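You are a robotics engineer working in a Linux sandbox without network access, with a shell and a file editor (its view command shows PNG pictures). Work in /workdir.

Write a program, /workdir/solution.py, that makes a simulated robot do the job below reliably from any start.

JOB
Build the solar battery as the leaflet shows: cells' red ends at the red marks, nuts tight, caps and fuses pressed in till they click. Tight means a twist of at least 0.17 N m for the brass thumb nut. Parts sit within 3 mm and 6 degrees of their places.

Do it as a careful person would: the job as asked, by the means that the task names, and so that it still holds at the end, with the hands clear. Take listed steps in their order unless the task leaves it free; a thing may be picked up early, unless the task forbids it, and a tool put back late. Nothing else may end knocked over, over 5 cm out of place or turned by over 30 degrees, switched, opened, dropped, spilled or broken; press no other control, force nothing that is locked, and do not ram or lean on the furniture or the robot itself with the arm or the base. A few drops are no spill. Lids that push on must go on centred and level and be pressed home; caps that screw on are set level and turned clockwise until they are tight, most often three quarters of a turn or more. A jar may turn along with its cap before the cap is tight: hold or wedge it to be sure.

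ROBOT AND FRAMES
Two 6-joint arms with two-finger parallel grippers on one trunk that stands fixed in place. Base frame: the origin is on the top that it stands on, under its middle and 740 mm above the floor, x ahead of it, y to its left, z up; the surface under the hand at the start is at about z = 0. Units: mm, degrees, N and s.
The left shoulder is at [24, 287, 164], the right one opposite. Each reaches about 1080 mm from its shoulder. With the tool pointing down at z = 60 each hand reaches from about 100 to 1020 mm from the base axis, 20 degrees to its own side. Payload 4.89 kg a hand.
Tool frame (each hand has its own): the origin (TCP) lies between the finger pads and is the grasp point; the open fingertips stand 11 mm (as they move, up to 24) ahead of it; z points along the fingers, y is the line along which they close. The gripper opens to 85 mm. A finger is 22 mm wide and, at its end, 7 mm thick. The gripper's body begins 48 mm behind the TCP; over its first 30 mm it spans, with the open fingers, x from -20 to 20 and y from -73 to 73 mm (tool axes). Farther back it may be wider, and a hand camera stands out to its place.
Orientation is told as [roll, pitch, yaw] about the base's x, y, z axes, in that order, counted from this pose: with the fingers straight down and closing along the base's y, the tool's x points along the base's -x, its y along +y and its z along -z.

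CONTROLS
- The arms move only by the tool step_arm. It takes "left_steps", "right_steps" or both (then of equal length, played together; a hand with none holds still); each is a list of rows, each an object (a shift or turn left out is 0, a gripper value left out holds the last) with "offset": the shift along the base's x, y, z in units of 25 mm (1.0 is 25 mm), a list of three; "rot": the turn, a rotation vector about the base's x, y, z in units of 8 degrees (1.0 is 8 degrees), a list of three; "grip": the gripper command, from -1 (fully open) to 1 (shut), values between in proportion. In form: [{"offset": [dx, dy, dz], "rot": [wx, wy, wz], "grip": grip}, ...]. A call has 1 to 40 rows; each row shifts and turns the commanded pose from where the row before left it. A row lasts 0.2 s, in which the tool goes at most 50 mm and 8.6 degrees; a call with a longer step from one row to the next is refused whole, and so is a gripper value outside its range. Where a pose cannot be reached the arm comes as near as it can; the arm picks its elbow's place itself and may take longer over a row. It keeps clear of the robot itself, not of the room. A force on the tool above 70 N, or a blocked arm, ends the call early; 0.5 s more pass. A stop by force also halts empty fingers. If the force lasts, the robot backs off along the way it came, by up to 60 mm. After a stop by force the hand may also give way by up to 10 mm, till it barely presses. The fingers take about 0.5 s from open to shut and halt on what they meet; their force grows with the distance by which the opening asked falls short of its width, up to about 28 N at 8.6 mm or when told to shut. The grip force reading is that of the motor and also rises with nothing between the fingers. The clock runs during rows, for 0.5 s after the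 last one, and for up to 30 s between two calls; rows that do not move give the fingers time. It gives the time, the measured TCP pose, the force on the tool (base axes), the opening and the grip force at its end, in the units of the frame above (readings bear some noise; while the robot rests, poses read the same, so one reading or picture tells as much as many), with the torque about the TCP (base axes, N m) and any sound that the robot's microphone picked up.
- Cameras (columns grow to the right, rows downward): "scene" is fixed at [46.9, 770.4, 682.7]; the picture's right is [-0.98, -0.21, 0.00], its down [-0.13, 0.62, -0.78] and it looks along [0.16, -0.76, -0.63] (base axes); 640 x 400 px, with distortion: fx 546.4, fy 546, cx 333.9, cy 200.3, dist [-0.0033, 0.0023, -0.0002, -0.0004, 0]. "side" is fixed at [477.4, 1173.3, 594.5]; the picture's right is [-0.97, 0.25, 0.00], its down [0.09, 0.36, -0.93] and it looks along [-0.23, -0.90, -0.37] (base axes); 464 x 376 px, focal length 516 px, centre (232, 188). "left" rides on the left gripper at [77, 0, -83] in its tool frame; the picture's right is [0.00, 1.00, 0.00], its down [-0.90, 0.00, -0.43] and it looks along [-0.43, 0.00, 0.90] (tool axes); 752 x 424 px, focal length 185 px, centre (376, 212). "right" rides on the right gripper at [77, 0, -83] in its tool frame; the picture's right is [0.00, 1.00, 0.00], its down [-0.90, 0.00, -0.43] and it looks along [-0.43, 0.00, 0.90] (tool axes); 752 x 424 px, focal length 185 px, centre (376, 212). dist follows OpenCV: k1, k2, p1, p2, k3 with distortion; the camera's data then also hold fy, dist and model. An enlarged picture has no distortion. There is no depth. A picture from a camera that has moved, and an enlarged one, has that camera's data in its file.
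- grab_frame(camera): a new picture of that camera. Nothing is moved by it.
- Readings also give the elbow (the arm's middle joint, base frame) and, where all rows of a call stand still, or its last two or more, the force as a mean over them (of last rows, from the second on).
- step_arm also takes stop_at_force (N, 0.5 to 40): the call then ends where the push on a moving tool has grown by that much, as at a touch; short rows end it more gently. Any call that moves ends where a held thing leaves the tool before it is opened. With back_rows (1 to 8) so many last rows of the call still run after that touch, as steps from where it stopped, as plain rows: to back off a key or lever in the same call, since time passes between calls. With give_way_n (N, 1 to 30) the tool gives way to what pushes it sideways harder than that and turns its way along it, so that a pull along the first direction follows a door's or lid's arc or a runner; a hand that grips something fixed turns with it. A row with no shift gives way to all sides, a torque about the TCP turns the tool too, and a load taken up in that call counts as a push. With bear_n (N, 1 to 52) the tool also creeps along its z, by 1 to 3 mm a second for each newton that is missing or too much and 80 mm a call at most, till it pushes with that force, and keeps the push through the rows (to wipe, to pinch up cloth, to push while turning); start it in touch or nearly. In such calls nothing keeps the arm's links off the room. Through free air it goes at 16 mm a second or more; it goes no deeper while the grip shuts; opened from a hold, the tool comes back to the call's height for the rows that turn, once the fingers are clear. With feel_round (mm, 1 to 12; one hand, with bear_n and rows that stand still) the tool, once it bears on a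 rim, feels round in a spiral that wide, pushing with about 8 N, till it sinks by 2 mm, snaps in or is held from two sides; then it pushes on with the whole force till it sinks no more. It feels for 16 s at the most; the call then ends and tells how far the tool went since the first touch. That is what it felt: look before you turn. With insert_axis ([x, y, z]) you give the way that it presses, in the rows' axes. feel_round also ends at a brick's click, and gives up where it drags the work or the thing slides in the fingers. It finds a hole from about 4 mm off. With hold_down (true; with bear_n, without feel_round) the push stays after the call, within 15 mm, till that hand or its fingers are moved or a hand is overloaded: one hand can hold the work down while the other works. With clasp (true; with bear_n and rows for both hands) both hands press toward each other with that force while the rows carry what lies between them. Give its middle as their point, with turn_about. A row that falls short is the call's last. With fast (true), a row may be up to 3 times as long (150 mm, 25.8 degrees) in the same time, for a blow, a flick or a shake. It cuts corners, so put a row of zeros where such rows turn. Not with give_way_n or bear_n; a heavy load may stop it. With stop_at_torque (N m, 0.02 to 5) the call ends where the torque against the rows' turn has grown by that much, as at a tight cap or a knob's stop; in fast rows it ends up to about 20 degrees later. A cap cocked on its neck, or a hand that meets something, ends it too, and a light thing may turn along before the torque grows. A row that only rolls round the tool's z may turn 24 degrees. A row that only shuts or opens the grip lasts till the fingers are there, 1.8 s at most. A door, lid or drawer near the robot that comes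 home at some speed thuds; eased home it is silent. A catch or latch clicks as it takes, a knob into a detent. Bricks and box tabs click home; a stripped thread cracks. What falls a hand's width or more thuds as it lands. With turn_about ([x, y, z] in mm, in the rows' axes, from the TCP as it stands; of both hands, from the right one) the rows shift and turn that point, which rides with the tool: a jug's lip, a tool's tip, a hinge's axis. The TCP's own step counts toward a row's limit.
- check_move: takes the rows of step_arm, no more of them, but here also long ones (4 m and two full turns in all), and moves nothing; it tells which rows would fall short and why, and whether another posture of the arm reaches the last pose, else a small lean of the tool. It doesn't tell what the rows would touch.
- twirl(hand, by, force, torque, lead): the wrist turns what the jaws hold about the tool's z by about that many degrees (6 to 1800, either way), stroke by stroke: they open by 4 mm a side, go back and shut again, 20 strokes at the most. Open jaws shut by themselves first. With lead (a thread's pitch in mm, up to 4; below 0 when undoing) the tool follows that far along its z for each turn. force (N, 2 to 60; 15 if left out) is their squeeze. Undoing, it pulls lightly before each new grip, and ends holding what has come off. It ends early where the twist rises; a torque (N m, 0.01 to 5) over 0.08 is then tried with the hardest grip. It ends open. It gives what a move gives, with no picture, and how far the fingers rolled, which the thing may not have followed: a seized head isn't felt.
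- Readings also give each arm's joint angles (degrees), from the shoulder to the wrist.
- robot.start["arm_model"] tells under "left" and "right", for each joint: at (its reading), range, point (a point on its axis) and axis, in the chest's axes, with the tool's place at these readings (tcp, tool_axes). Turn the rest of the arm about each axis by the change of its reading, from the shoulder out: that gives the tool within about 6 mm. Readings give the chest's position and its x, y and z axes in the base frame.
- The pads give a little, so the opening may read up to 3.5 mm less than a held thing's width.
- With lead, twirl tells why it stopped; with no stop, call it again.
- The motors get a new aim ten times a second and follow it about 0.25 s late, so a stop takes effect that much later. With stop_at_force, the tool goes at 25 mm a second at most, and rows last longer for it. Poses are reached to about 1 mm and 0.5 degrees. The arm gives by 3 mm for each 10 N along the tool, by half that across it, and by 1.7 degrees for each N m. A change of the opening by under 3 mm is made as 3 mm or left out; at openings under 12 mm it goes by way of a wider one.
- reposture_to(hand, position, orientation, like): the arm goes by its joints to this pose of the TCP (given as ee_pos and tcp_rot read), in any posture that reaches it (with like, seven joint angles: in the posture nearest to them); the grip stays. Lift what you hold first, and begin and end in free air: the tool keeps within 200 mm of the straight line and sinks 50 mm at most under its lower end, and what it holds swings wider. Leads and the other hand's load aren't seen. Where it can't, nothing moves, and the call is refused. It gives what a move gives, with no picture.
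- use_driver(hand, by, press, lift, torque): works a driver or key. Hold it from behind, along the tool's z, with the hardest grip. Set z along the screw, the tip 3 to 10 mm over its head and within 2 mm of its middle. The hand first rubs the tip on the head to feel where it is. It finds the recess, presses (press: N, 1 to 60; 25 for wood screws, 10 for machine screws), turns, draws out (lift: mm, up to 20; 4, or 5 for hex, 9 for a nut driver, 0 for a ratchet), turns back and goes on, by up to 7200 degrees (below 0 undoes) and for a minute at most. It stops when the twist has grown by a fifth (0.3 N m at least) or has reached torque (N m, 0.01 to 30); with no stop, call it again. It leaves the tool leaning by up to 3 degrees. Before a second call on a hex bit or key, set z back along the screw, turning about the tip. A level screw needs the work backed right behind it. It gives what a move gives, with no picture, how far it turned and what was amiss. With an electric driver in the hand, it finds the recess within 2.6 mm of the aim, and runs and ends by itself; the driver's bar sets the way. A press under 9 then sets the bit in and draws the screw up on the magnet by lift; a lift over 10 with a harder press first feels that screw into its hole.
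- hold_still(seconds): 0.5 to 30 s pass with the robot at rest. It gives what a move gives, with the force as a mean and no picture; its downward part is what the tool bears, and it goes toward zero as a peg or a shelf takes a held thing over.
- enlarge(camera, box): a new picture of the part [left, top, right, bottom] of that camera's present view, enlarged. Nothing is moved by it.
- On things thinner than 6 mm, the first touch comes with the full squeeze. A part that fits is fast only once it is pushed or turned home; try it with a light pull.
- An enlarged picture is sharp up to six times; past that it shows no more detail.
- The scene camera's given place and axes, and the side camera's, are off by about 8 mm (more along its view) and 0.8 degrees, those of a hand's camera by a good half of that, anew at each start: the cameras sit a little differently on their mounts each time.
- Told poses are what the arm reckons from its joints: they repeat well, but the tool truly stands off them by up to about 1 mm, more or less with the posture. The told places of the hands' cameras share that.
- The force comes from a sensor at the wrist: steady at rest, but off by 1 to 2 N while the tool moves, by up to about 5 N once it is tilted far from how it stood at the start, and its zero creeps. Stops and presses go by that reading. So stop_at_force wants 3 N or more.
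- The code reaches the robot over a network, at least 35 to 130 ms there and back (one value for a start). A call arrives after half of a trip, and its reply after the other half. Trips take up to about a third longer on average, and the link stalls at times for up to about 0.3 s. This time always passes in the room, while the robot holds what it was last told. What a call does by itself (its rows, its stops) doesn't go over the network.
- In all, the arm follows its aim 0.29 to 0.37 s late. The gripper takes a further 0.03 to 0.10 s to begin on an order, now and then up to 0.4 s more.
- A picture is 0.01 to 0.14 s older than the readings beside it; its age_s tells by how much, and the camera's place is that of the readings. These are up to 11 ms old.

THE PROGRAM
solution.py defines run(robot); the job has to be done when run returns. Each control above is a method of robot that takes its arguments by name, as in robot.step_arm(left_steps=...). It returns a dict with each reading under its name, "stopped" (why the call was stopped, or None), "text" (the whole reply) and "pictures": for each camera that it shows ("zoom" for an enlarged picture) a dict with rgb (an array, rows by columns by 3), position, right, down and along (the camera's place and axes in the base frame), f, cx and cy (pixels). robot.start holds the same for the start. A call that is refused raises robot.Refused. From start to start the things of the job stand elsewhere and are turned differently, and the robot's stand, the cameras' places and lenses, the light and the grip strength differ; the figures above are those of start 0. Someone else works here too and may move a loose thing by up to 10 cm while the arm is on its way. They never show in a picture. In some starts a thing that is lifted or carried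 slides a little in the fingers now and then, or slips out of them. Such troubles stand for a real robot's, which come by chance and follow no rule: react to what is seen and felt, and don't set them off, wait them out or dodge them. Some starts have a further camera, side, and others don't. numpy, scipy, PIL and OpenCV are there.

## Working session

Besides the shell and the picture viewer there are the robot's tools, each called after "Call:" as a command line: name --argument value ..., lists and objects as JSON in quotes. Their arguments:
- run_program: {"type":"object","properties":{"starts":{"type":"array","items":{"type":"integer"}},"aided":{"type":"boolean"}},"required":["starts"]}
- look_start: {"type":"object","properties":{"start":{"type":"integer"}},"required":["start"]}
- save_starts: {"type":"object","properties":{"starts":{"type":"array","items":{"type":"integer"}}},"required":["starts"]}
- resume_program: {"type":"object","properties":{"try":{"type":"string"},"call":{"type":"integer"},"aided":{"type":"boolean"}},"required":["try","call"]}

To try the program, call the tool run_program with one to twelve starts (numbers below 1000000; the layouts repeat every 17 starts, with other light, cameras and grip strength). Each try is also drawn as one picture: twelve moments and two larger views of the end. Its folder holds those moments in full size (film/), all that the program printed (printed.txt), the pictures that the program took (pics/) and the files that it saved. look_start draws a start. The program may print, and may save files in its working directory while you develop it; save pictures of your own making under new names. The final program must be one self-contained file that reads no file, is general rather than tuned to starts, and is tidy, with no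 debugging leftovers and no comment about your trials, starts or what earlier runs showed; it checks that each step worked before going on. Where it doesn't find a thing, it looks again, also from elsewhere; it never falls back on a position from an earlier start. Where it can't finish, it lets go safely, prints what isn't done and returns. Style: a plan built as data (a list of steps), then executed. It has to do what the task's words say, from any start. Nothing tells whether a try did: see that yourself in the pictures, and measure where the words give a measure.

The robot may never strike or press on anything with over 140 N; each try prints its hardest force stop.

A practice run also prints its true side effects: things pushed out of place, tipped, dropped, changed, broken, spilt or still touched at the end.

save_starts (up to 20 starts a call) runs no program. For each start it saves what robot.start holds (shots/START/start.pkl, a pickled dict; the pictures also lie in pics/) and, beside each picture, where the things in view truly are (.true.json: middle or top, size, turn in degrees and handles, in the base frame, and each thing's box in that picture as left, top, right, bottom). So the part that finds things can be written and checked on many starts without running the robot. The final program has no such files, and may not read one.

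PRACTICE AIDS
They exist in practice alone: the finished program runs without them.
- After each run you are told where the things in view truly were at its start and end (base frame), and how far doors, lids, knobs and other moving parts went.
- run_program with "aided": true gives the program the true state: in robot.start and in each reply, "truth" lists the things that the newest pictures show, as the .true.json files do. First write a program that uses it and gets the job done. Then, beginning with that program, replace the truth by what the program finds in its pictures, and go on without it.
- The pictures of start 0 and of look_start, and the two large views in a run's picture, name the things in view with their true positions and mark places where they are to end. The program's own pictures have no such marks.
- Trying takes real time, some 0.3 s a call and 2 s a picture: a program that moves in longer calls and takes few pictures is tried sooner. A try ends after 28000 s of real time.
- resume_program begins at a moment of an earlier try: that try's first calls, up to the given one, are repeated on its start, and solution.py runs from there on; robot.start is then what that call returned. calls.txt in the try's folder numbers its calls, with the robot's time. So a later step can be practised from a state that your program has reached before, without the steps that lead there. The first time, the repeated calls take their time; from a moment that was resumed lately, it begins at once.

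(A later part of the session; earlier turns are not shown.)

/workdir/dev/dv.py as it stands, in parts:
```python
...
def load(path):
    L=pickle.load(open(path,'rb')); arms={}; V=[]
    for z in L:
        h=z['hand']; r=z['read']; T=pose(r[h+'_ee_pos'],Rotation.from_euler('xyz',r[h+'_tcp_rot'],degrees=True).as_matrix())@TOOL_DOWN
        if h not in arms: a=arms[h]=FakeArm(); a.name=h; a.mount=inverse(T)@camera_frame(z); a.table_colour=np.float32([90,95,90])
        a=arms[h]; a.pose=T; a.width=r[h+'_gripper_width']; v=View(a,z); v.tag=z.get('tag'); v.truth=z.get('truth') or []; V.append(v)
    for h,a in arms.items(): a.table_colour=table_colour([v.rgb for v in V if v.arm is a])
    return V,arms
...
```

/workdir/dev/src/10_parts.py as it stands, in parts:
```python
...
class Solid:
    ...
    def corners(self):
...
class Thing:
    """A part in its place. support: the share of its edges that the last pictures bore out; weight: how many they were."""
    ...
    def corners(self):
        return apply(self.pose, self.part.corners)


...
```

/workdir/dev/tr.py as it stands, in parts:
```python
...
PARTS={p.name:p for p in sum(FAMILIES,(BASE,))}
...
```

```bash
cd /workdir; awk '/== nut 6/{n++} n>=1' runs/023_start123/trace.txt | awk '/== red cap/{exit} 1' | grep -v '^   [a-z]' | grep -v 'step_ [0-9]*  \[.*w 85\.[0-9]*$' | cut -c1-200 | head -90
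```

```text
[c528 v110] == nut 6
[c536 v112]   inspect thumb nut(89.3,316.7,10.9 t180 y-3 q0.74) -> thumb nut(92.1,314.6,10.3 t0 y16 q0.64) cpu1.9
[c536 v112]   choose left cost 4.86   lean 45.02 44.94 open 39.20 to [398.,15.7,90.2] cpu0.6
[c540 v112]      l step_ 24  [92.4,295.8,156.1] [0.1,45.,-89.3] F [1.3,-1.2,-0.5] w 39.20
[c541 v112]      l step_ 20 {'stop_at_force': 8} [92.2,295.7,58.3] [0.,45.,-89.2] F [1.,-1.,-0.2] w 39.20
[c543 v113]      l step_ 7 {'stop_at_force': 6} [92.4,295.2,27.9] [0.,45.,-89.2] F [0.5,-0.9,-0.2] w 39.20
[c544 v113]      l step_ 1  [92.4,295.,28.1] [0.,45.,-89.2] F [1.2,-1.3,0.6] w 22.90
[c544 v113]   picked thumb nut(92.1,314.8,10.4 t0 y16 q0.89) w 22.90
[c545 v113]      l step_ 7  [92.1,295.2,157.2] [0.,45.,-89.2] F [1.1,-1.2,-0.9] w 22.90
[c547 v113]      l step_ 24  [396.7,-3.9,157.2] [0.,44.8,-93.] F [0.8,-0.6,-0.5] w 22.90
[c548 v114]   line_up base [-0.,-0.4,-0.6,0.,0.1,0.2] 0.73 inhand [0.6,-0.2,0.3,-0.1,-0.4,-0.1] 0.63 tool [397.1,-5.4,116.]
[c549 v114]      l step_ 4  [396.7,-4.9,129.1] [-0.2,45.5,-93.1] F [1.2,-0.9,-0.2] w 22.90
[c550 v114]      l step_ 10 {'stop_at_force': 4} [397.1,-6.,124.3] [-0.2,45.5,-93.1] F [1.4,-1.1,0.3] w 22.90 stopped in row 6 (left hand): FORCE; the commanded pose now lies on the row's line, as far
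[c551 v114]      l step_ 10 {'bear_n': 15, 'give_way_n': 3} [396.9,-6.,123.7] [0.2,46.8,-92.9] F [-0.5,-3.,14.6] w 22.90
[c552 v114]      l step_ 1  [396.8,-5.8,125.1] [-0.3,45.8,-93.3] F [2.5,-7.3,-13.4] w 22.40
[c553 v114]      l step_ 2  [396.9,-4.5,160.1] [-0.3,46.4,-93.3] F [0.7,-0.7,-0.7] w 0.00 stopped in row 2 (left hand): the held thing left the tool; the commanded pose is now the measured one
[c553 v114]   ! line_up what was held has slipped out
[c553 v114]   ! attempt what was held has slipped out
[c554 v114]      l step_ 1  [396.9,-4.5,160.2] [-0.3,46.4,-93.3] F [1.1,-0.8,-0.7] w 27.90
[c554 v114] == nut 6
[c556 v114]      l step_ 24  [342.1,706.8,270.2] [-0.1,-0.2,32.3] F [1.1,-0.5,0.8] w 27.90
[c568 v118]   ! inspect the thumb nut is not where it was
[c568 v118]   ! attempt the thumb nut is not where it was
[c568 v118] == nut 6
[c572 v118]      l step_ 12  [340.4,506.,335.2] [0.1,10.2,15.2] F [1.1,-0.4,0.9] w 84.70
[c575 v119]      l step_ 12  [440.,505.,335.4] [0.1,0.1,15.3] F [0.3,-0.5,1.3] w 84.70
[c578 v120]      l step_ 12  [340.2,376.3,335.2] [0.1,9.9,15.2] F [1.2,-0.5,0.5] w 84.70
[c581 v121]      l step_ 12  [440.1,375.5,335.5] [0.,0.1,14.8] F [0.8,-0.6,0.8] w 84.70
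[c584 v122]      l step_ 12  [340.5,126.7,335.1] [0.,9.9,15.1] F [1.3,-0.6,0.9] w 84.70
[c587 v123]      l step_ 12  [440.3,126.4,335.7] [0.,0.1,15.1] F [0.2,-0.7,1.] w 84.70
[c590 v124]      l step_ 24  [341.9,707.5,270.4] [0.,0.1,32.2] F [1.1,-0.4,1.4] w 84.70
[c608 v130] survey cpu22 base(427.6,-38.2,50.6 t0 y87 q0.73) back 536.00 3 
[c608 v130]   ! attempt no thumb nut is to be seen
[c608 v130] == nut 6
[c612 v130]      l step_ 12  [340.2,385.7,335.5] [-0.1,10.2,-15.] F [1.5,-0.5,0.9] w 84.70
[c615 v131]      l step_ 12  [439.8,385.4,335.5] [0.1,0.2,-15.] F [1.,-0.5,0.6] w 84.70
[c618 v132]      l step_ 12  [339.7,136.5,334.7] [-0.1,9.7,-14.8] F [1.5,-0.3,0.4] w 84.70
[c621 v133]      l step_ 12  [439.8,135.9,335.2] [0.1,0.,-14.8] F [0.4,-0.3,0.9] w 84.70
[c624 v134]      l step_ 12  [339.4,-113.6,335.3] [0.,9.9,-15.] F [1.4,-0.2,0.6] w 84.70
[c627 v135]      l step_ 12  [439.9,-113.9,335.6] [-0.2,0.,-15.] F [0.9,-0.4,1.1] w 84.70
[c630 v136]      l step_ 27  [341.8,707.9,270.3] [-0.1,-0.1,32.3] F [1.1,-0.1,0.8] w 84.70
[c648 v142] survey cpu25 base(428.2,-38.5,50.6 t0 y87 q0.73) back 536.00 3 
[c652 v142]      l step_ 24  [337.7,-57.8,171.8] [-0.1,-0.1,-150.1] F [0.7,-0.1,1.2] w 84.70
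[c655 v143]      l step_ 12  [370.1,34.9,171.5] [-0.1,-0.1,-150.] F [1.,-0.4,0.7] w 84.70
[c656 v144]   inspect thumb nut(398.3,15.6,106.6 t0 y-25 q0.47) -> thumb nut(397.8,15.3,104.7 t1 y-25 q0.70) cpu0.7
[c658 v144]      l step_ 12  [397.8,15.4,160.5] [-0.2,-0.1,-150.] F [0.8,0.,1.] w 34.10
[c659 v144]      l step_ 6 {'stop_at_force': 6} [398.,15.6,131.6] [-0.2,-0.1,-150.] F [0.8,-0.5,1.2] w 34.10
[c660 v144]      l twirl 0 {'by': 1080, 'force': 25, 'torque': 0.25, 'lead': 1.0} [397.8,15.7,128.7] [0.3,-0.6,170.3] F [1.1,-0.2,0.9] w 36.10 fingers rolled: 940.0 strokes: 6
[c661 v144]      l step_ 1  [397.7,15.7,128.7] [0.2,0.1,170.3] F [1.,-0.2,1.1] w 36.10
[c662 v144]      l twirl 0 {'by': 1080, 'force': 25, 'torque': 0.25, 'lead': 0.9920233096915192} [397.9,16.,125.] [1.,-0.2,170.5] F [1.,-0.1,1.4] w 36.10 fingers rolled: 900.0 strokes: 6
[c663 v144]      l step_ 1  [397.7,15.7,126.] [-0.1,0.,170.5] F [1.2,0.,1.6] w 36.10
[c664 v144]      l twirl 0 {'by': 1080, 'force': 25, 'torque': 0.25, 'lead': 0.1} [397.3,15.3,124.9] [0.2,-0.3,-141.2] F [1.1,-0.2,1.] w 36.30 fingers rolled: 314.0 strokes: 4 stopped: the twist at th
[c665 v144]      l step_ 2  [396.9,15.5,160.1] [0.2,-0.2,-141.2] F [1.,-0.5,0.5] w 36.30
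[c671 v146]   check [-0.2,-0.4,0.5,0.,-0.,0.] 0.73 base [-0.6,-0.6,-0.4,-0.1,-0.,-0.1] 0.70
[c671 v146] attempt done True cpu27
```

```bash
cd /workdir; awk '/== clamp bar/{n++} n>=1' runs/023_start127/trace.txt | awk '/== red busbar/{exit} 1' | grep -v '^   [a-z]' | grep -v 'step_ [0-9]*  \[.*w 85\.[0-9]*$' | cut -c1-170 | awk 'NR<32 || !/step_/' | head -70
```

```text
[c194 v54] == clamp bar
[c200 v56]   inspect clamp bar(402.3,-319.7,11.5 t0 y6 q0.84) -> clamp bar(402.7,-320.0,10.6 t2 y6 q0.89) cpu0.7
[c200 v56]   choose left cost 11.18 staged rough lean 30.00 30.00 open 44.00 to [420.,580.2,0.4] cpu0.7
[c204 v56]      l step_ 33  [402.1,-312.6,151.3] [0.4,29.8,45.3] F [0.3,-0.3,-0.1] w 44.70
[c205 v56]      l step_ 20 {'stop_at_force': 8} [402.3,-313.1,55.8] [0.,30.3,44.6] F [0.9,-0.5,0.2] w 44.70
[c207 v57]      l step_ 5 {'stop_at_force': 6} [402.2,-313.3,33.] [-0.2,30.,44.8] F [0.8,-0.5,0.4] w 44.70
[c208 v57]      l step_ 1  [403.7,-314.,39.9] [-0.5,30.3,44.1] F [1.,-1.3,13.8] w 21.60
[c208 v57]   picked clamp bar(402.7,-320.0,10.6 t2 y6 q0.89) w 21.60
[c209 v57]      l step_ 7  [402.4,-312.9,81.5] [-0.3,30.,44.8] F [0.2,-0.3,0.2] w 0.00 stopped in row 3 (left hand): the held thing left the tool; the commanded pose is n
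[c209 v57]   ! attempt what was held has slipped out
[c210 v57]      l step_ 1  [402.4,-312.9,81.8] [-0.2,30.,44.8] F [0.1,-0.3,0.2] w 26.90
[c210 v57] == clamp bar
[c211 v57]      l step_ 4  [402.4,-312.8,149.9] [-0.2,30.,44.8] F [0.3,-0.6,-0.1] w 26.90
[c213 v57]      l step_ 33  [341.9,708.2,269.1] [0.,0.,32.7] F [0.4,-0.5,-0.2] w 26.90
[c219 v59]   inspect clamp bar(402.6,-319.9,8.1 t0 y0 q0.89) -> clamp bar(387.2,-314.4,12.6 t5 y13 q0.64) cpu0.6
[c219 v59]   choose right cost 6.05   lean 16.26 14.92 open 26.00 to [342.8,-84.3,84.4] cpu0.3
[c221 v59]      r step_ 12  [404.1,-312.9,152.1] [5.3,15.,14.3] F [-0.6,-1.3,0.3] w 26.00
[c222 v59]      r step_ 18 {'stop_at_force': 8} [404.2,-312.9,62.] [5.4,15.,14.3] F [-0.2,0.2,0.7] w 26.00
[c224 v60]      r step_ 6 {'stop_at_force': 6} [405.7,-312.6,35.7] [5.4,15.,14.3] F [-0.4,-1.,0.5] w 26.00
[c225 v60]      r step_ 1  [405.2,-312.7,35.7] [5.4,15.3,14.6] F [-0.6,-1.2,0.5] w 18.50
[c225 v60]   picked clamp bar(388.3,-314.2,12.9 t5 y13 q0.57) w 18.50
[c226 v60]      r step_ 6  [404.9,-312.8,152.6] [5.4,15.2,14.6] F [-0.3,-0.5,-0.1] w 18.50
[c228 v60]      r step_ 12  [359.7,-86.7,152.1] [0.1,15.,-8.7] F [-0.2,-0.9,-0.2] w 18.50
[c229 v61]   line_up base [0.2,0.1,-0.4,0.,0.1,0.] 0.66 inhand [0.2,0.,-0.1,0.,0.2,-0.1] 0.51 tool [359.6,-86.8,112.]
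[c230 v61]      r step_ 4  [359.8,-87.,126.8] [0.2,15.1,-8.7] F [-0.2,-0.5,0.8] w 18.50
[c231 v61]      r step_ 11 {'stop_at_force': 4} [360.4,-87.3,125.6] [0.2,15.1,-8.7] F [0.4,-1.2,0.9] w 18.50 stopped in row 4 (right hand): FORCE; the commanded pose now 
[c232 v61]      r step_ 1  [360.2,-87.4,129.3] [0.2,15.1,-8.7] F [-0.7,-1.2,-0.2] w 18.50
[c233 v61]      r step_ 2  [360.3,-87.3,151.9] [0.2,15.1,-8.7] F [-0.2,-0.4,-0.7] w 18.50
[c235 v61]      r step_ 12  [358.7,-87.4,151.5] [0.,14.7,-8.7] F [-0.1,-0.3,-0.9] w 18.50
[c236 v62]   line_up base [-0.2,0.1,0.,0.,-0.,0.] 0.65 inhand [-0.1,-0.,-0.1,0.,0.,-0.2] 0.53 tool [359.3,-86.8,111.9]
[c237 v62]      r step_ 4  [358.9,-86.7,127.7] [0.,14.7,-8.7] F [-0.3,-0.3,0.3] w 18.50
[c293 v62]   ! attempt the clamp bar doesn't go in
[c299 v62] == clamp bar
[c306 v64]   inspect clamp bar(388.2,-314.1,12.7 t5 y13 q0.53) -> clamp bar(398.8,-311.6,12.4 t2 y13 q0.91) cpu0.6
[c306 v64]   choose right cost 3.28   lean 2.14 0.02 open 26.00 to [342.9,-84.2,84.] cpu0.1
[c312 v65]   picked clamp bar(399.4,-311.4,12.6 t2 y13 q0.86) w 18.10
[c316 v66]   line_up base [0.3,0.2,0.1,0.,0.,0.1] 0.63 inhand [-0.,0.1,-0.2,0.,-0.1,0.1] 0.93 tool [343.1,-84.1,110.2]
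[c327 v68]   check [0.3,0.1,-0.1,-0.,-0.,0.1] 0.79 base [-0.4,-0.2,0.2,-0.,0.,-0.] 0.69
[c327 v68] attempt done True cpu2
```

```bash
cd /workdir/runs; for r in 022_* 023_*; do awk -v r=$r '/\] == /{lab=$0; sub(/.*== /,"",lab)} /inspect .*->/{ins=$0; sub(/.*-> /,"",ins); sub(/ cpu.*/,"",ins)} /  choose /{ if ($0 ~ /rough/ || $6>6.5) {c=$0; sub(/.*choose /,"",c); sub(/ to .*/,"",c); print substr(r,10), "L" substr(r,10)%17, ins, c}}' $r/trace.txt; done; echo; for r in 022_* 023_*; do echo -n "$(echo $r | cut -c10-):$(grep -c 'staged' $r/trace.txt) "; done
```

```text
102 L0 green fuse(476.4,-192.9,5.3 t81 y73 q0.63) right cost 6.53 staged  lean 6.18 15.00 open 36.00
102 L0 yellow fuse(485.6,-117.4,6.8 t87 y25 q0.77) right cost 8.06   lean 26.56 60.25 open 44.00
105 L3 yellow fuse(486.3,-186.4,5.0 t90 y-56 q0.67) right cost 7.76   lean 44.98 45.06 open 36.00
107 L5 thumb nut(187.9,457.0,11.1 t89 y-106 q0.77) left cost 7.32 staged  lean 46.34 45.00 open 39.20
107 L5 green fuse(437.2,-119.6,8.6 t109 y-176 q0.80) right cost 6.59 staged  lean 11.20 30.00 open 44.00
109 L7 thumb nut(189.5,415.2,10.9 t85 y-57 q0.76) left cost 6.58 staged rough lean 45.00 10.29 open 37.00
109 L7 yellow fuse(495.1,146.9,4.1 t90 y-151 q0.80) left cost 5.80 staged rough lean 15.00 15.00 open 52.00
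113 L11 yellow fuse(199.8,-40.2,4.6 t93 y-151 q0.80) right cost 6.63   lean 47.58 44.96 open 44.00
120 L1 yellow fuse(179.9,260.5,5.4 t90 y30 q0.71) left cost 8.29   lean 29.96 59.92 open 44.00
121 L2 yellow fuse(119.0,61.1,4.3 t92 y1 q0.77) left cost 8.07   lean 61.76 30.00 open 44.00
121 L2 yellow fuse(118.6,60.8,4.6 t92 y1 q0.77) left cost 6.60   lean 46.75 45.00 open 44.00
121 L2 yellow fuse(119.5,60.0,5.5 t88 y1 q0.78) right cost 7.81   lean 28.38 60.00 open 44.00
123 L4 green fuse(447.5,-205.0,4.8 t90 y-128 q0.68) right cost 5.69 staged rough lean 15.00 15.00 open 58.00
123 L4 green fuse(452.3,-198.6,5.6 t91 y-114 q0.64) right cost 5.62 staged rough lean 15.00 15.00 open 58.00
124 L5 thumb nut(188.0,457.7,10.6 t89 y-106 q0.80) left cost 7.00 staged  lean 46.02 45.00 open 39.20
124 L5 green fuse(436.6,-119.9,9.2 t109 y-176 q0.79) right cost 6.57 staged  lean 11.23 30.00 open 44.00
124 L5 yellow fuse(503.3,-115.1,8.8 t107 y161 q0.78) right cost 8.68 staged  lean 28.22 45.00 open 44.00
124 L5 yellow fuse(221.0,60.0,4.5 t93 y-31 q0.76) left cost 7.11   lean 47.81 45.07 open 44.00
127 L8 clamp bar(402.7,-320.0,10.6 t2 y6 q0.89) left cost 11.18 staged rough lean 30.00 30.00 open 44.00
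129 L10 yellow fuse(180.5,40.4,4.6 t90 y-29 q0.73) right cost 6.60   lean 44.99 45.07 open 44.00
131 L12 yellow fuse(501.9,-205.4,4.0 t78 y-21 q0.67) right cost 6.80 staged rough lean 15.00 15.00 open 52.00
132 L13 green fuse(438.1,-215.0,8.7 t103 y161 q0.78) right cost 6.70 staged  lean 2.53 15.00 open 44.00

101:1 102:1 103:0 105:0 107:2 109:2 113:3 116:0 120:1 121:2 123:2 124:3 125:2 127:1 128:1 129:1 131:1 132:2 133:0 134:0 
```

```bash
cd /workdir; cat dev/src/30_vision.py
```

```text
# ---------------------------------------------------------------- seeing

# For each colour, one or two ranges of hue, saturation and brightness (its logarithm, against the table's).
EVERY = (-999, 999)
COLOURS = {
    "any": [(EVERY, EVERY, EVERY)],
    "clear": [(EVERY, (-1, 0.45), EVERY)],
    "steel": [(EVERY, (-1, 0.35), EVERY)],
    "grey": [(EVERY, (-1, 0.3), EVERY)],
    "white": [(EVERY, (-1, 0.26), (0.42, 9))],
    "black": [((-80, 25), (0.05, 0.3), (-9, 0.0)), (EVERY, (-1, 0.4), (-9, -0.45))],
    "red": [((-18, 15), (0.5, 9), EVERY)],
    "orange": [((17, 39), (0.72, 9), EVERY)],
    "copper": [((17, 39), (0.68, 9), EVERY), ((22, 60), (0.12, 1), (0.88, 9))],
    "brass": [((38, 64), (0.68, 1.9), EVERY), ((44, 70), (0.25, 1), (0.85, 9))],
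    "yellow": [((41, 66), (0.95, 9), EVERY), ((36, 60), (0.45, 1.2), (0.62, 9))],
    "green": [((62, 165), (0.3, 9), EVERY), ((55, 165), (0.12, 1), (0.25, 9))],
    "blue": [((-170, -115), (0.35, 9), EVERY), ((-170, -55), (0.13, 1), EVERY)],
    "wood": [((20, 42), (0.3, 0.66), (0, 0.95))],
    "paper": [((-90, 45), (0.04, 0.3), (0.1, 9)), (EVERY, (-1, 0.26), (0.42, 9))],
    "table": [(EVERY, (-1, 0.09), (-0.5, 0.35))],
}
COLOUR_NUMBER = {name: number for number, name in enumerate(COLOURS)}
COLOUR_RANGES = np.array([(ranges * 2)[:2] for ranges in COLOURS.values()], np.float32)
TELLING = COLOUR_NUMBER["white"]
NOTHING = -1
SURE = 0.45
LIKELY = 0.27


def camera_frame(picture):
    return pose(picture["position"], np.array([picture["right"], picture["down"], picture["along"]]).T)


def cast(solids, origins, rays):
    """For rays in the solids' frame: how far each goes to the first solid, and that solid's number."""
    rays = np.where(abs(rays) < 1e-6, 1e-6, rays).astype(np.float32)
    (dx, dy, dz), (ox, oy, oz) = np.moveaxis(rays, -1, 0), np.moveaxis(origins.astype(np.float32), -1, 0)
    per_x, per_y, per_z, per_flat = 1 / dx, 1 / dy, 1 / dz, 1 / (dx * dx + dy * dy)
    distance, number = np.full(dx.shape, np.inf, np.float32), np.full(dx.shape, NOTHING)
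    for index, solid in enumerate(solids):
        (cx, cy, cz), (hx, hy, hz) = solid.centre.tolist(), solid.half.tolist()
        x, y, z = cx - ox, cy - oy, cz - oz
        if solid.round:
            middle = (x * dx + y * dy) * per_flat
            inside = (hx * hx - (x * dy - y * dx) ** 2 * per_flat) * per_flat
            chord = np.copysign(np.sqrt(abs(inside)), inside)
            near, far = middle - chord, middle + chord
        else:
            at_x, at_y, span_x, span_y = x * per_x, y * per_y, hx * abs(per_x), hy * abs(per_y)
            near, far = np.maximum(at_x - span_x, at_y - span_y), np.minimum(at_x + span_x, at_y + span_y)
        at_z, span_z = z * per_z, hz * abs(per_z)
        near, far = np.maximum(near, at_z - span_z), np.minimum(far, at_z + span_z)
        hit = (near < far) & (near > 0) & (near < distance)
        distance[hit], number[hit] = near[hit], index
    return distance, number


def first_hits(things, eye, rays):
    """For rays from the eye: the distance, the thing's number, the solid's number and the colour of what they meet."""
    distance = np.full(len(rays), np.inf)
    owner, solid, colour = np.full((3, len(rays)), NOTHING)
    for index, thing in enumerate(things):
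        offset = thing.centre - eye
        near = np.flatnonzero(offset @ offset - (rays @ offset) ** 2 < thing.part.radius ** 2)
        if len(near):
            reach, number = cast(thing.part.solids, apply(inverse(thing.pose), eye), rays[near] @ thing.pose[:3, :3])
            hit = reach < distance[near]
            near, number = near[hit], number[hit]
            distance[near], owner[near], solid[near] = reach[hit], index, number
            colour[near] = np.array([COLOUR_NUMBER[each.colour] for each in thing.part.solids])[number]
    return distance, owner, solid, colour


def solid_edges(solid, eye, spacing):
    """Points and directions along a solid's edges and, for a cylinder, along its outline as seen from the eye."""
    def stations(half):
        count = int(np.clip(2 * half / spacing, 2 + 2 * (half > 6), 14))
        return (np.arange(count) + 0.5) * 2 / count - 1

    levels = (np.sign(solid.centre[2]),) if solid.half[2] < PAINT else (1, -1)
    if solid.round:
        spin = np.linspace(0, 2 * np.pi, int(np.clip(2 * np.pi * solid.half[0] / spacing, 8, 24)), endpoint=False)
        edges = [(np.c_[np.cos(spin), np.sin(spin), 0 * spin + z], np.c_[-np.sin(spin), np.cos(spin), 0 * spin])
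                 for z in levels]
        away = (eye - solid.centre)[:2]
        bearing, graze = np.arctan2(away[1], away[0]), np.arccos(min(1, solid.half[0] / norm(away)))
        lines = [(2, (np.cos(bearing + side), np.sin(bearing + side), 0)) for side in (-graze, graze)]
    else:
        edges = []
        lines = [(axis, side * (Y, X)[axis] + z * Z) for axis in (0, 1) for side in (-1, 1) for z in levels]
        lines += [(2, (x, y, 0)) for x in (-1, 1) for y in (-1, 1)]
    for axis, middle in lines:
        if solid.half[axis] > 1.5:
            along, direction = stations(solid.half[axis]), np.eye(3)[axis]
            edges.append((middle + np.outer(along, direction), np.tile(direction, (len(along), 1))))
    return solid.centre + solid.half * np.vstack([each[0] for each in edges]), np.vstack([each[1] for each in edges])


class View:
    """A picture of a hand's camera, with the pose that the hand had."""

    def __init__(self, arm, picture):
        self.arm, self.tool, self.rgb = arm, arm.pose, picture["rgb"]
        self.focal, self.middle = picture["f"], np.array([picture["cx"], picture["cy"]]) - 0.5
        self.size = np.array(self.rgb.shape[1::-1])
        self.hand = Thing(gripper(round(arm.width)), self.tool)
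        self.maps = {}

    @property
    def frame(self):
        return self.tool @ self.arm.mount

    @property
    def eye(self):
        return self.frame[:3, 3]

    def project(self, points):
        local = apply(inverse(self.frame), points)
        return self.middle + self.focal * local[..., :2] / np.maximum(local[..., 2:], 1e-3)

    def rays(self, pixels):
        flat = (pixels - self.middle) / self.focal
        return unit(np.concatenate([flat, np.ones_like(flat[..., :1])], -1)) @ self.frame[:3, :3].T

    def on_level(self, pixels, height):
        rays = self.rays(pixels)
        return self.eye + rays * (height - self.eye[2]) / np.minimum(rays[..., 2:], -0.05)

    def scale(self, points):
        """Pixels to the millimetre at the points."""
        return self.focal / np.maximum(apply(inverse(self.frame), points)[..., 2], 1)

    def contains(self, pixels, margin=0):
        return ((pixels >= margin) & (pixels <= self.size - 1 - margin)).all(-1)

    def sample(self, pixels):
        """The colours at a two-dimensional array of pixels."""
        return cv2.remap(self.rgb, pixels.astype(np.float32), None, cv2.INTER_LINEAR,
                         borderMode=cv2.BORDER_REPLICATE).astype(np.float32)

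    def tones(self, rgb):
        """Hue, saturation and brightness of colours, with the camera's cast and gain taken out."""
        red, green, blue = np.moveaxis(np.log((rgb + 6) / (self.arm.table_colour + 6)), -1, 0)
        a, b = red - (green + blue) / 2, 0.866 * (green - blue)
        return np.stack([np.degrees(np.arctan2(b, a)), np.hypot(a, b), np.maximum(np.maximum(red, green), blue)], -1)

    def colour_map(self, colour):
        """The likeness to a colour, from 0 to 255, at half the picture's size."""
        if colour not in self.maps:
            tones = self.tones(cv2.pyrDown(self.rgb).astype(np.float32))
            self.maps[colour] = np.uint8(255 * likeness(tones, COLOUR_NUMBER[colour]))
        return self.maps[colour]

    def likeness_at(self, points, colour):
        """The likeness to a colour at a two-dimensional array of points; 0 beyond the picture."""
        return cv2.remap(self.colour_map(colour), np.float32(self.project(points) / 2), None, cv2.INTER_LINEAR) / 255

    def blobs(self, colour):
        """The middle pixel and the area in square millimetres of each patch of a colour."""
        mask = cv2.morphologyEx(np.uint8(self.colour_map(colour) > 127), cv2.MORPH_OPEN, np.ones((2, 2)))
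        _, _, stats, middles = cv2.connectedComponentsWithStats(mask, connectivity=4)
        pixels = 2 * middles[1:] - 1
        return zip(pixels, 4 * stats[1:, cv2.CC_STAT_AREA] / self.scale(self.on_level(pixels, 20)) ** 2)


def likeness(tones, colour):
    """From 0 to 1: how well the tones suit the colour (a number, or an array of numbers)."""
    best = 0
    for ranges in np.moveaxis(COLOUR_RANGES[colour], -3, 0):
        match = 1
        for index, softness in enumerate((8, 0.08, 0.16)):
            outside = np.maximum(ranges[..., index, 0] - tones[..., index], tones[..., index] - ranges[..., index, 1])
            match = match * np.clip(0.5 - outside / softness, 0, 1)
        best = np.maximum(best, match)
    return best


class Outline:
    """The edges that a view should show of a group of things, kept in the frame of the group's first thing."""

    def __init__(self, view, group, others):
        self.view = view
        eye, scene = view.eye, group + others + [view.hand]
        points, directions, owners = [], [], []
        for index, thing in enumerate(group):
            local_eye, spacing = apply(inverse(thing.pose), eye), np.clip(max(each.part.radius for each in group) / 12, 2.2, 8)
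            for number, solid in enumerate(thing.part.solids):
                on, along = solid_edges(solid, local_eye, spacing)
                points.append(apply(thing.pose, on))
                directions.append(along @ thing.pose[:3, :3].T)
                owners.append(np.tile([index, number], (len(on), 1)))
        points, directions, owners = np.vstack(points), np.vstack(directions), np.vstack(owners)
        keep = view.contains(view.project(points), 3) & (norm(np.cross(directions, unit(points - eye))) > 0.25)
        points, directions, owners = points[keep], directions[keep], owners[keep]
        across = unit(np.cross(directions, points - eye))
        sides = np.array([unit(points + side * across - eye) for side in (-0.5, 0.5)])
        depth, owner, solid, colour = (each.reshape(2, -1) for each in first_hits(scene, eye, sides.reshape(-1, 3)))
        depth = depth - norm(points - eye)
        own = (owner == owners[:, 0]) & (solid == owners[:, 1]) & (abs(depth) < 3)
        step = (depth > 3).any(0) | (colour[0] != colour[1])
        crease = own.all(0) & (abs(depth.sum(0)) > 0.4)
        keep = own.any(0) & (depth > -3).all(0) & (step | crease) & (owner < len(scene) - 1).all(0)
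        bevels = np.array([group[index].part.solids[number].bevel for index, number in owners])
        axes = np.array([thing.pose[:3, :3] for thing in group])[owners[:, 0]]
        inward = across * (own[1] * 1 - own[0])[:, None] * (abs(across[:, None] @ axes).sum(-1) - 1)
        points = points + bevels[:, None] * inward
        back = inverse(group[0].pose)
        self.points, self.directions = apply(back, points[keep]), directions[keep] @ back[:3, :3].T
        self.colours = colour[:, keep]
        self.weights = np.where(step & (colour[0] != colour[1]), 1, np.where(own.all(0) & (bevels > 0), 0.1, 0.4))[keep]

    def measure(self, frame, reach):
        """Looks up to reach mm to either side of each edge for the picture's edge."""
        view = self.view
        points, directions = apply(frame, self.points), self.directions @ frame[:3, :3].T
        pixels = view.project(points)
        along = unit(view.project(points + 0.5 * directions) - pixels)
        across = along[:, ::-1] * [1, -1]
        across *= np.sign(np.sum(across * (view.project(points + np.cross(directions, unit(points - view.eye))) - pixels), 1))[:, None]
        span = max(reach * np.median(view.scale(points)), 2.0)
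        pitch = max(0.5, span / 12)
        lag = max(1, round(1.5 / pitch))
        count = int(span / pitch) + 1
        offsets = np.arange(-count - 2 * lag, count + 2 * lag + 1) * pitch
        line = pixels[:, None] + offsets[:, None] * across[:, None]
        rgb = sum(view.sample(line + side * along[:, None]) for side in (-2.4, -1.2, 0, 1.2, 2.4)) / 5
        level = np.log(rgb + 25)
        contrast = norm(level[:, 3 * lag:-lag] - level[:, lag:-3 * lag])
        tones = view.tones(rgb)
        fits = []
        for side, part in enumerate((tones[:, :-4 * lag], tones[:, 4 * lag:])):
            mine, other = self.colours[side], self.colours[1 - side]
            foreign = (mine == NOTHING) & (other >= TELLING)
            fit = likeness(part, np.where(foreign, other, np.maximum(mine, 0))[:, None])
            fits.append(np.where(foreign[:, None], 1 - 0.7 * fit, fit))
        offsets = offsets[2 * lag:-2 * lag]
        merit = np.sqrt(contrast) * (0.25 + fits[0] * fits[1]) * np.exp(-0.5 * (offsets / span) ** 2)
        peak = (contrast[:, 1:-1] >= contrast[:, :-2]) & (contrast[:, 1:-1] > contrast[:, 2:])
        best, row = (merit[:, 1:-1] * peak).argmax(1) + 1, np.arange(len(points))
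        before, top, after = (contrast[row, best + each] for each in (-1, 0, 1))
        offset = offsets[best] + pitch * np.clip(0.5 * (before - after) / np.minimum(before + after - 2 * top, -1e-6), -1, 1)
        self.found = pixels + offset[:, None] * across
        self.strength = np.clip((top - 0.04) / 0.08, 0, 1) * peak[row, best - 1] * view.contains(self.found, 2)
        self.agreement = (fits[0] * fits[1])[row, best]

    def misses(self, frame):
        """How far each edge lies from the plane through the eye and its picture; also the points and planes."""
        points, directions = apply(frame, self.points), self.directions @ frame[:3, :3].T
        planes = unit(np.cross(directions, self.view.rays(self.found)))
        return np.sum(planes * (points - self.view.eye), 1), points, planes

    def equations(self, frame, tolerance):
        """Weighted rows of the least squares for a step of the group and a step of the camera on the tool."""
        misses, points, planes = self.misses(frame)
        weights = self.weights * self.strength * (0.3 + 0.7 * self.agreement) / (1 + (misses / tolerance) ** 2)
        noise = np.hypot(0.2, 0.4 / np.median(self.view.scale(points)))
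        weights = np.sqrt(weights * min(1, 60 / len(points))) / noise
        back, degree = self.view.tool[:3, :3], np.radians(1)
        rows = np.c_[planes, degree * np.cross(points - frame[:3, 3], planes), -planes @ back,
                     degree * np.cross(planes, points - self.view.eye) @ back]
        return rows * weights[:, None], -misses * weights

    def support(self, frame):
        """The weight of the edges that the picture bears out, and that of all edges."""
        misses, points, _ = self.misses(frame)
        near = np.exp(-0.5 * (misses / np.hypot(0.6, 0.8 / self.view.scale(points))) ** 2)
        return np.array([np.sum(self.weights * self.strength * near * (0.3 + 0.7 * self.agreement)), self.weights.sum()])


def outlines_of(group, views, others):
    outlines = [Outline(view, group, others) for view in views]
    return [outline for outline in outlines if len(outline.points) >= 12]


def fit(group, views, others, play, reaches=(3, 1.5, 1), axes=np.eye(3)):
    """Moves a rigid group of things onto the views' edges; tells whether the views bear it out there.

    play: by how much the group may be off, as three shifts and three turns along the axes given.
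    """
    lead = group[0]
    start, riders = lead.pose, [inverse(lead.pose) @ thing.pose for thing in group]
    stiffness = np.kron(np.eye(2), axes.T) / np.array(play)[:, None]
    for number, reach in enumerate(reaches):
        if number == 0 or reaches[number - 1] > 2:
            outlines = outlines_of(group, views, others)
        if not outlines:
            lead.support = 0.0
            return False
        for outline in outlines:
            outline.measure(lead.pose, reach)
        for tolerance in (reach / 2, reach / 3, reach / 3):
            rows, wants = zip(*(outline.equations(lead.pose, tolerance) for outline in outlines))
            rows = np.vstack([each[:, :6] for each in rows] + [stiffness])
            wants = np.concatenate(wants + (stiffness @ step_between(lead.pose, start),))
            lead.pose = moved(lead.pose, np.linalg.solve(rows.T @ rows, rows.T @ wants))
        for thing, rider in zip(group[1:], riders[1:]):
            thing.pose = lead.pose @ rider
    borne, lead.weight = sum(outline.support(lead.pose) for outline in outlines)
    lead.support = borne / lead.weight
    return lead.support > SURE


def table_colour(pictures):
    """The most common colour in the pictures."""
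    pixels = np.log(np.vstack([cv2.resize(rgb, (94, 53), interpolation=cv2.INTER_AREA).reshape(-1, 3) for rgb in pictures]) + 6.0)
    tones = np.c_[pixels[:, 0] - pixels[:, 1], pixels[:, 2] - pixels[:, 1], pixels[:, 1] / 8]
    seeds = tones[::len(tones) // 150]
    alike = norm(seeds[:, None] - tones[::5]) < 0.035
    return np.float32(np.exp(np.median(pixels[::5][alike[alike.sum(1).argmax()]], 0)) - 6)


@functools.lru_cache(None)
def skin(part):
    """For each telling colour of a part: points on its bare surface, and their normals scaled by their areas."""
    patches = {}
    for solid in part.solids:
        if COLOUR_NUMBER[solid.colour] < TELLING:
            continue
        pitch = max(2.5, np.sort(solid.half)[1] / 3)
        stations = [(np.arange(count) + 0.5) * 2 / count - 1 for count in np.clip(2 * solid.half // pitch, 1, 50)]
        for axis, side in itertools.product(range(3), (-1, 1)):
            grid = np.array(list(itertools.product(*[[side] if each == axis else stations[each] for each in range(3)])))
            normals = np.tile(side * np.eye(3)[axis] * 4 * solid.half.prod() / solid.half[axis] / len(grid), (len(grid), 1))
            if solid.round and axis == 2:
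                grid, normals = grid[norm(grid[:, :2]) < 1], normals[norm(grid[:, :2]) < 1]
            elif solid.round:
                grid[:, :2] = unit(grid[:, :2])
                normals = grid * [1, 1, 0] * norm(normals)[:, None] * np.pi / 4
            points = solid.centre + solid.half * grid
            bare = cast(part.solids, points + unit(normals), -unit(normals))[0] > 1 - PAINT / 2
            for other in part.solids:
                bare &= (other is solid) | (abs(points + unit(normals) - other.centre) > other.half).any(1)
            patches.setdefault(solid.colour, []).append(np.c_[points, normals][bare])
    return {colour: np.hsplit(np.vstack(each), 2) for colour, each in patches.items()}


def colour_merit(part, poses, views):
    """For each pose: the area that shows the part's colours less the area that doesn't, and the worst colour's share."""
    turned = np.swapaxes(poses[:, :3, :3], 1, 2)
    areas, matches = np.zeros((2, len(skin(part)), len(poses)))
    for index, (colour, (points, normals)) in enumerate(skin(part).items()):
        points, normals = points @ turned + poses[:, None, :3, 3], normals @ turned
        for view in views:
            seen = np.maximum(np.sum(normals * unit(view.eye - points), -1), 0) * view.contains(view.project(points))
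            areas[index] += seen.sum(1)
            matches[index] += np.sum(seen * view.likeness_at(points, colour), 1)
    shares = np.where(areas >= 0.12 * areas.sum(0), matches / (areas + 1), 1)
    return np.sum(matches - 0.5 * areas, 0), shares.min(0)


def climb(part, start, views, steps, halvings=3):
    """Improves a pose's colour merit by trying the steps (shift and turn) in blends, and halving them when none helps."""
    blends = np.array(list(itertools.product((0, -1, 1), repeat=len(steps)))) @ steps
    for _ in range(4 * halvings):
        poses = np.tile(start, (len(blends), 1, 1))
        turns = Rotation.from_rotvec(blends[:, 3:], degrees=True).as_matrix()
        poses[:, :3, :3] = turns @ start[:3, :3]
        poses[:, :3, 3] = apply(start, part.centre) + blends[:, :3] - poses[:, :3, :3] @ part.centre
        merit, share = colour_merit(part, poses, views)
        start = poses[merit.argmax()]
        if merit.max() - merit[0] < 0.01 * abs(merit[0]):
            blends, halvings = blends / 2, halvings - 1
            if not halvings:
                break
    return start, merit.max(), share[merit.argmax()]


def resting(part, up):
    """The part's pose when it rests at the origin with that axis up."""
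    tipped = turn(np.cross(up, Z), 90) if up[2] == 0 else turn(X, 90 - 90 * up[2])
    return shift(*-apply(tipped, part.centre)[:2], -apply(tipped, part.corners)[:, 2].min()) @ tipped


def strides(part):
    """Steps that suit the part's size: two along the table, one about the vertical and one upward."""
    length = 2.5 + part.radius / 20
    return np.diag([length, length, 3, 0, 0, min(200 / part.radius, 10)])[[0, 1, 5, 2]]


def guesses(part, view, pixel, spot, levels):
    """Poses in which the part would show the spot of colour at that pixel."""
    for up, level in itertools.product(part.rests, levels):
        rest = shift(z=level) @ resting(part, up)
        on_axis = up[2] != 0 and not spot[:2].any()
        poses = np.array([turn(Z, spin) @ rest for spin in np.arange(0, 360 / part.symmetry if on_axis else 360, 15)])
        spots = poses[:, :3, :3] @ spot + poses[:, :3, 3]
        poses[:, :3, 3] += view.on_level(pixel, spots[0, 2]) - spots
        merit, share = colour_merit(part, poses, [view])
        peaks = np.flatnonzero((merit >= np.roll(merit, 1)) & (merit >= np.roll(merit, -1)) & (share > 0.3))
        for peak in peaks[np.argsort(-merit[peaks])][:4]:
            best, worth, share_there = climb(part, poses[peak], [view], strides(part)[:3], 2)
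            if share_there > 0.45 and worth > 0:
                yield best


def inner_points(thing):
    corners = thing.corners
    return (corners[::2] + corners[1::2] + thing.centre) / 3


def hidden(points, arm, tool, others):
    """The share of the points that things or the arm itself hide from its camera when the tool has that pose."""
    eye, links = (tool @ arm.mount)[:3, 3], slice(WRIST.start)
    rays, balls = unit(points - eye), arm.balls(tool[None])[0, links] - eye
    along = np.clip(rays @ balls.T, 0, norm(points - eye)[:, None])
    behind_arm = (norm(along[..., None] * rays[:, None] - balls) < BALL_RADII[links] - 5).any(1)
    return np.mean(behind_arm | (first_hits(others, eye, rays)[0] < norm(points - eye) - 12))


def best_views(points, views, others, count=3):
    """The views that show the points largest, taken from different places."""
    worth = np.array([view.contains(view.project(points), 4).mean() for view in views])
    for index in np.flatnonzero(worth):
        view = views[index]
        shown = worth[index] * (1 - hidden(points, view.arm, view.tool, others + [view.hand]))
        worth[index] = shown ** 2 * view.scale(points.mean(0))
    chosen = []
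    for index in np.argsort(-worth):
        if worth[index] > 0.15 * worth.max() and all(norm(views[index].eye - view.eye) > 30 for view in chosen):
            chosen.append(views[index])
    return chosen[:count]


def standing(thing):
    """How well a fitted thing explains its pictures; upright poses get the benefit of the doubt."""
    return (thing.support - SURE / 2) * thing.weight ** 0.5 * (1.1 - thing.tilt / 900)


def distinct(part, poses):
    """The poses without those in which the part looks as in an earlier one."""
    kept = []
    for frame in poses:
        spins = frame @ turns_of(part)
        if all(norm(apply(other, part.corners) - corners).max() > 2 + part.radius / 20
               for other in kept for corners in (apply(spin, part.corners) for spin in spins)):
            kept.append(frame)
    return kept


def fills(thing, point):
    local = apply(inverse(thing.pose), point)
    return any((abs(local - solid.centre) < solid.half).all() for solid in thing.part.solids if solid.colour != "clear")


def slanted(part, frame):
    """The pose, and the same tipped a little each way about the part's two level axes."""
    centre = apply(frame, part.centre)
    axes = frame[:3, np.argsort(abs(frame[2, :3]))[:2]].T
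    return [frame] + [shift(*centre) @ turn(axis, angle) @ shift(*-centre) @ frame for axis in axes for angle in (-16, 16)]


def best_fit(part, poses, views, others, tries, levels):
    """The part in the best of the poses that the guesses lead to, or None. It is tried level first, then aslant."""
    best = Thing(part, np.eye(4))
    for freedom, play in ((3, (6, 6, 4, 0.1, 0.1, 8)), (4, (6, 6, 4, 8, 8, 8)))[:len(views)]:
        climbed = sorted((climb(part, each, views, strides(part)[:freedom]) for each in poses), key=lambda each: -each[1])
        poses = distinct(part, [each for each, merit, _ in climbed if merit > 0.5 * max(climbed[0][1], 0)])
        things = [Thing(part, each) for each in poses[:tries]]
        for thing in things:
            fit([thing], views, others, play, (4, 2.5, 2, 1.5, 1))
            possible = (min(levels) - 6.5 < thing.corners[:, 2].min() < max(levels) + 9
                        and not any(fills(each, thing.centre) for each in others))
            thing.support *= possible * min(1, colour_merit(part, thing.pose[None], views)[1][0] / 0.55)
        things.sort(key=standing, reverse=True)
        if things and things[0].support > best.support + 0.07:
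            best = things[0]
        if not 0.3 < best.support < 0.8:
            break
        poses = [each for thing in things[:tries // 3] for each in slanted(part, thing.pose)]
    return best if best.support > SURE else None


def levels_behind(view, pixel, others, levels):
    """The heights on which a thing seen at that pixel may rest; none if a known thing accounts for the colour there."""
    ray = view.rays(pixel[None])
    distance, owner, _, colour = (each[0] for each in first_hits(others + [view.hand], view.eye, ray))
    if owner == NOTHING:
        return levels
    point = view.eye + distance * ray
    return () if view.likeness_at(point[None], list(COLOURS)[colour])[0, 0] > 0.2 else (point[0, 2],)


def search(part, views, known, wanted, levels, tries=4):
    """Things of that kind in the views, other than the known ones."""
    patches = [(order, -area, view, pixel, spot) for order, (colour, spot) in enumerate(part.spots) for view in views
               for pixel, area in view.blobs(colour)
               if 50 < area < 4 * part.radius ** 2 and wanted(view.on_level(pixel, np.mean(levels) + 7))]
    found = []
    for _, _, view, pixel, spot in sorted(patches, key=lambda patch: patch[:2]):
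        others = known + found
        heights = levels_behind(view, pixel, others, levels)
        if heights:
            poses = list(guesses(part, view, pixel, np.array(spot), heights))
            chosen = poses and best_views(np.vstack([inner_points(Thing(part, each))[::3] for each in poses]), views, others)
            thing = best_fit(part, poses, chosen, others, tries, heights) if chosen else None
            twins = [other for other in found if thing and overlap(thing, other)]
            if thing and all(standing(thing) > standing(twin) for twin in twins):
                found = [other for other in found if other not in twins] + [thing]
    return found


def overlap(a, b):
    """Whether two things would fill the same room."""
    def holds(one, other):
        offset = other.centre - one.centre
        offset[2] -= np.clip(offset[2], -8, 8)
        return (abs(offset @ one.pose[:3, :3]) < np.ptp(one.part.corners, axis=0) / 2 + 2).all()

    return holds(a, b) or holds(b, a)


def identify(families, views, known, wanted, levels=(3,), tries=4):
    """The things in the views, other than the known ones. Within a family, the best fit to a patch of colour wins."""
    found = []
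    for family in families:
        rivals = [thing for part in family for thing in search(part, views, known + found, wanted, levels, tries)]
        for thing in sorted(rivals, key=standing, reverse=True):
            if not any(overlap(thing, other) for other in found):
                found.append(thing)
    return found


def calibrate(arm, views, base):
    """Corrects the camera's place on the tool so that views from several sides agree on where the base stands.

    Tells whether they do.
    """
    told, level = arm.mount, base.pose
    stiffness = np.diag(1 / np.array([30, 30, 0.5, 0.1, 0.1, 10, 4, 4, 4, 0.5, 0.5, 0.5]))
    singly = [Thing(BASE, climb(BASE, base.pose, [view], strides(BASE)[:3])[0]) for view in views]
    if not all(fit([thing], [view], [], (8, 8, 4, 1, 1, 3), (6, 3, 1.5)) for thing, view in zip(singly, views)):
        return False
    if np.ptp([thing.centre[:2] for thing in singly], axis=0).max() > 20:
        return False
    frames = [thing.pose for thing in singly]
    for tolerances in ((20, 10, 3, 1), (0.7, 0.4), (0.3, 0.3)):
        outlines = [Outline(view, [Thing(BASE, frame)], []) for view, frame in zip(views, frames)]
        for outline, frame in zip(outlines, frames):
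            outline.measure(frame, 1.2)
        for tolerance in tolerances:
            rows, wants = zip(*(outline.equations(base.pose, tolerance) for outline in outlines))
            prior = np.r_[step_between(base.pose, level), step_between(arm.mount, told)]
            rows, wants = np.vstack(rows + (stiffness,)), np.concatenate(wants + (stiffness @ prior,))
            step = np.linalg.solve(rows.T @ rows, rows.T @ wants)
            base.pose, arm.mount = moved(base.pose, step[:6]), moved(arm.mount, step[6:])
        frames = [base.pose] * len(views)
    if all(np.divide(*outline.support(base.pose)) > 0.55 for outline in outlines):
        return True
    base.pose, arm.mount = level, told
    return False
```

View /workdir/runs/023_start121/film.png

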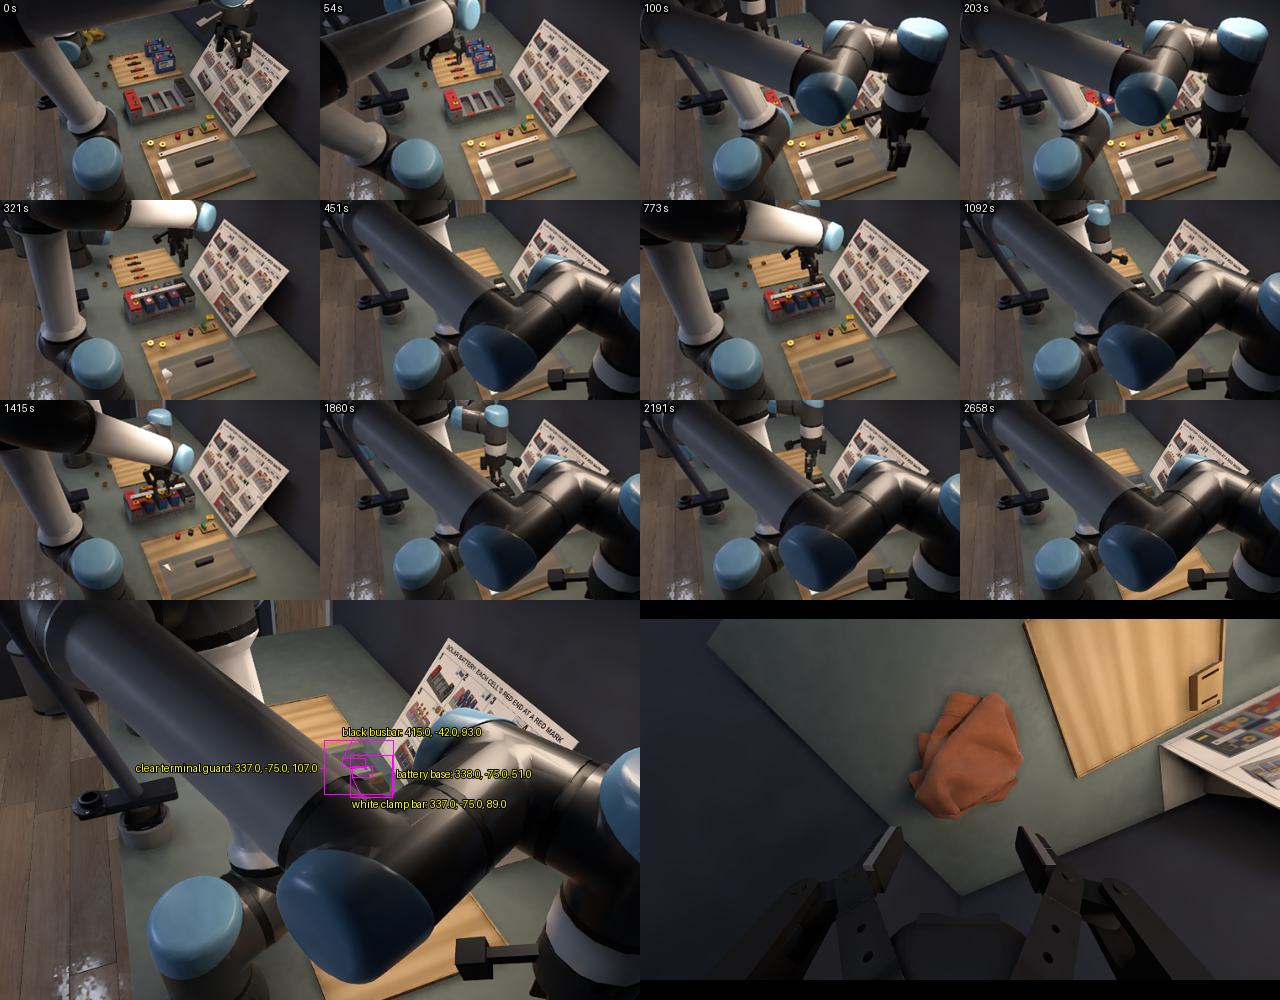

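```bash
cd /workdir/dev
python3 - <<'E'
from tr import *
import glob,collections
res=collections.defaultdict(list)
for d in sorted(glob.glob('/workdir/runs/02[23]_*')):
    E=pickle.load(open(d+'/trace.pkl','rb'))['events']
    for k,(n,w) in enumerate(E):
        if n=='inspect' and w['loose']:
            nm,p,q=w['loose'][-1]; t=Thing(PARTS[nm],p)
            res[nm.split()[-1]].append((t.corners[:,2].min(),t.tilt))
for k,v in res.items():
    v=np.array(v); print(k,len(v),'low<-1:',[(round(a,1),round(b)) for a,b in v if a<-1])
E
```

```text
cell 67 low<-1: [(np.float64(-1.2), 1)]
bar 20 low<-1: []
busbar 78 low<-1: []
nut 131 low<-1: [(np.float64(-1.7), 0), (np.float64(-1.1), 7), (np.float64(-2.4), 3), (np.float64(-1.3), 2), (np.float64(-1.1), 90), (np.float64(-1.2), 90), (np.float64(-1.1), 2), (np.float64(-1.0), 6), (np.float64(-1.4), 2), (np.float64(-1.4), 2), (np.float64(-1.4), 0), (np.float64(-1.5), 2), (np.float64(-1.0), 2), (np.float64(-1.6), 3)]
cap 58 low<-1: []
fuse 72 low<-1: [(np.float64(-1.3), 92), (np.float64(-1.7), 78), (np.float64(-1.3), 109), (np.float64(-1.2), 78), (np.float64(-1.0), 92), (np.float64(-1.1), 93), (np.float64(-2.3), 78), (np.float64(-1.9), 92)]
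guard 15 low<-1: []
```

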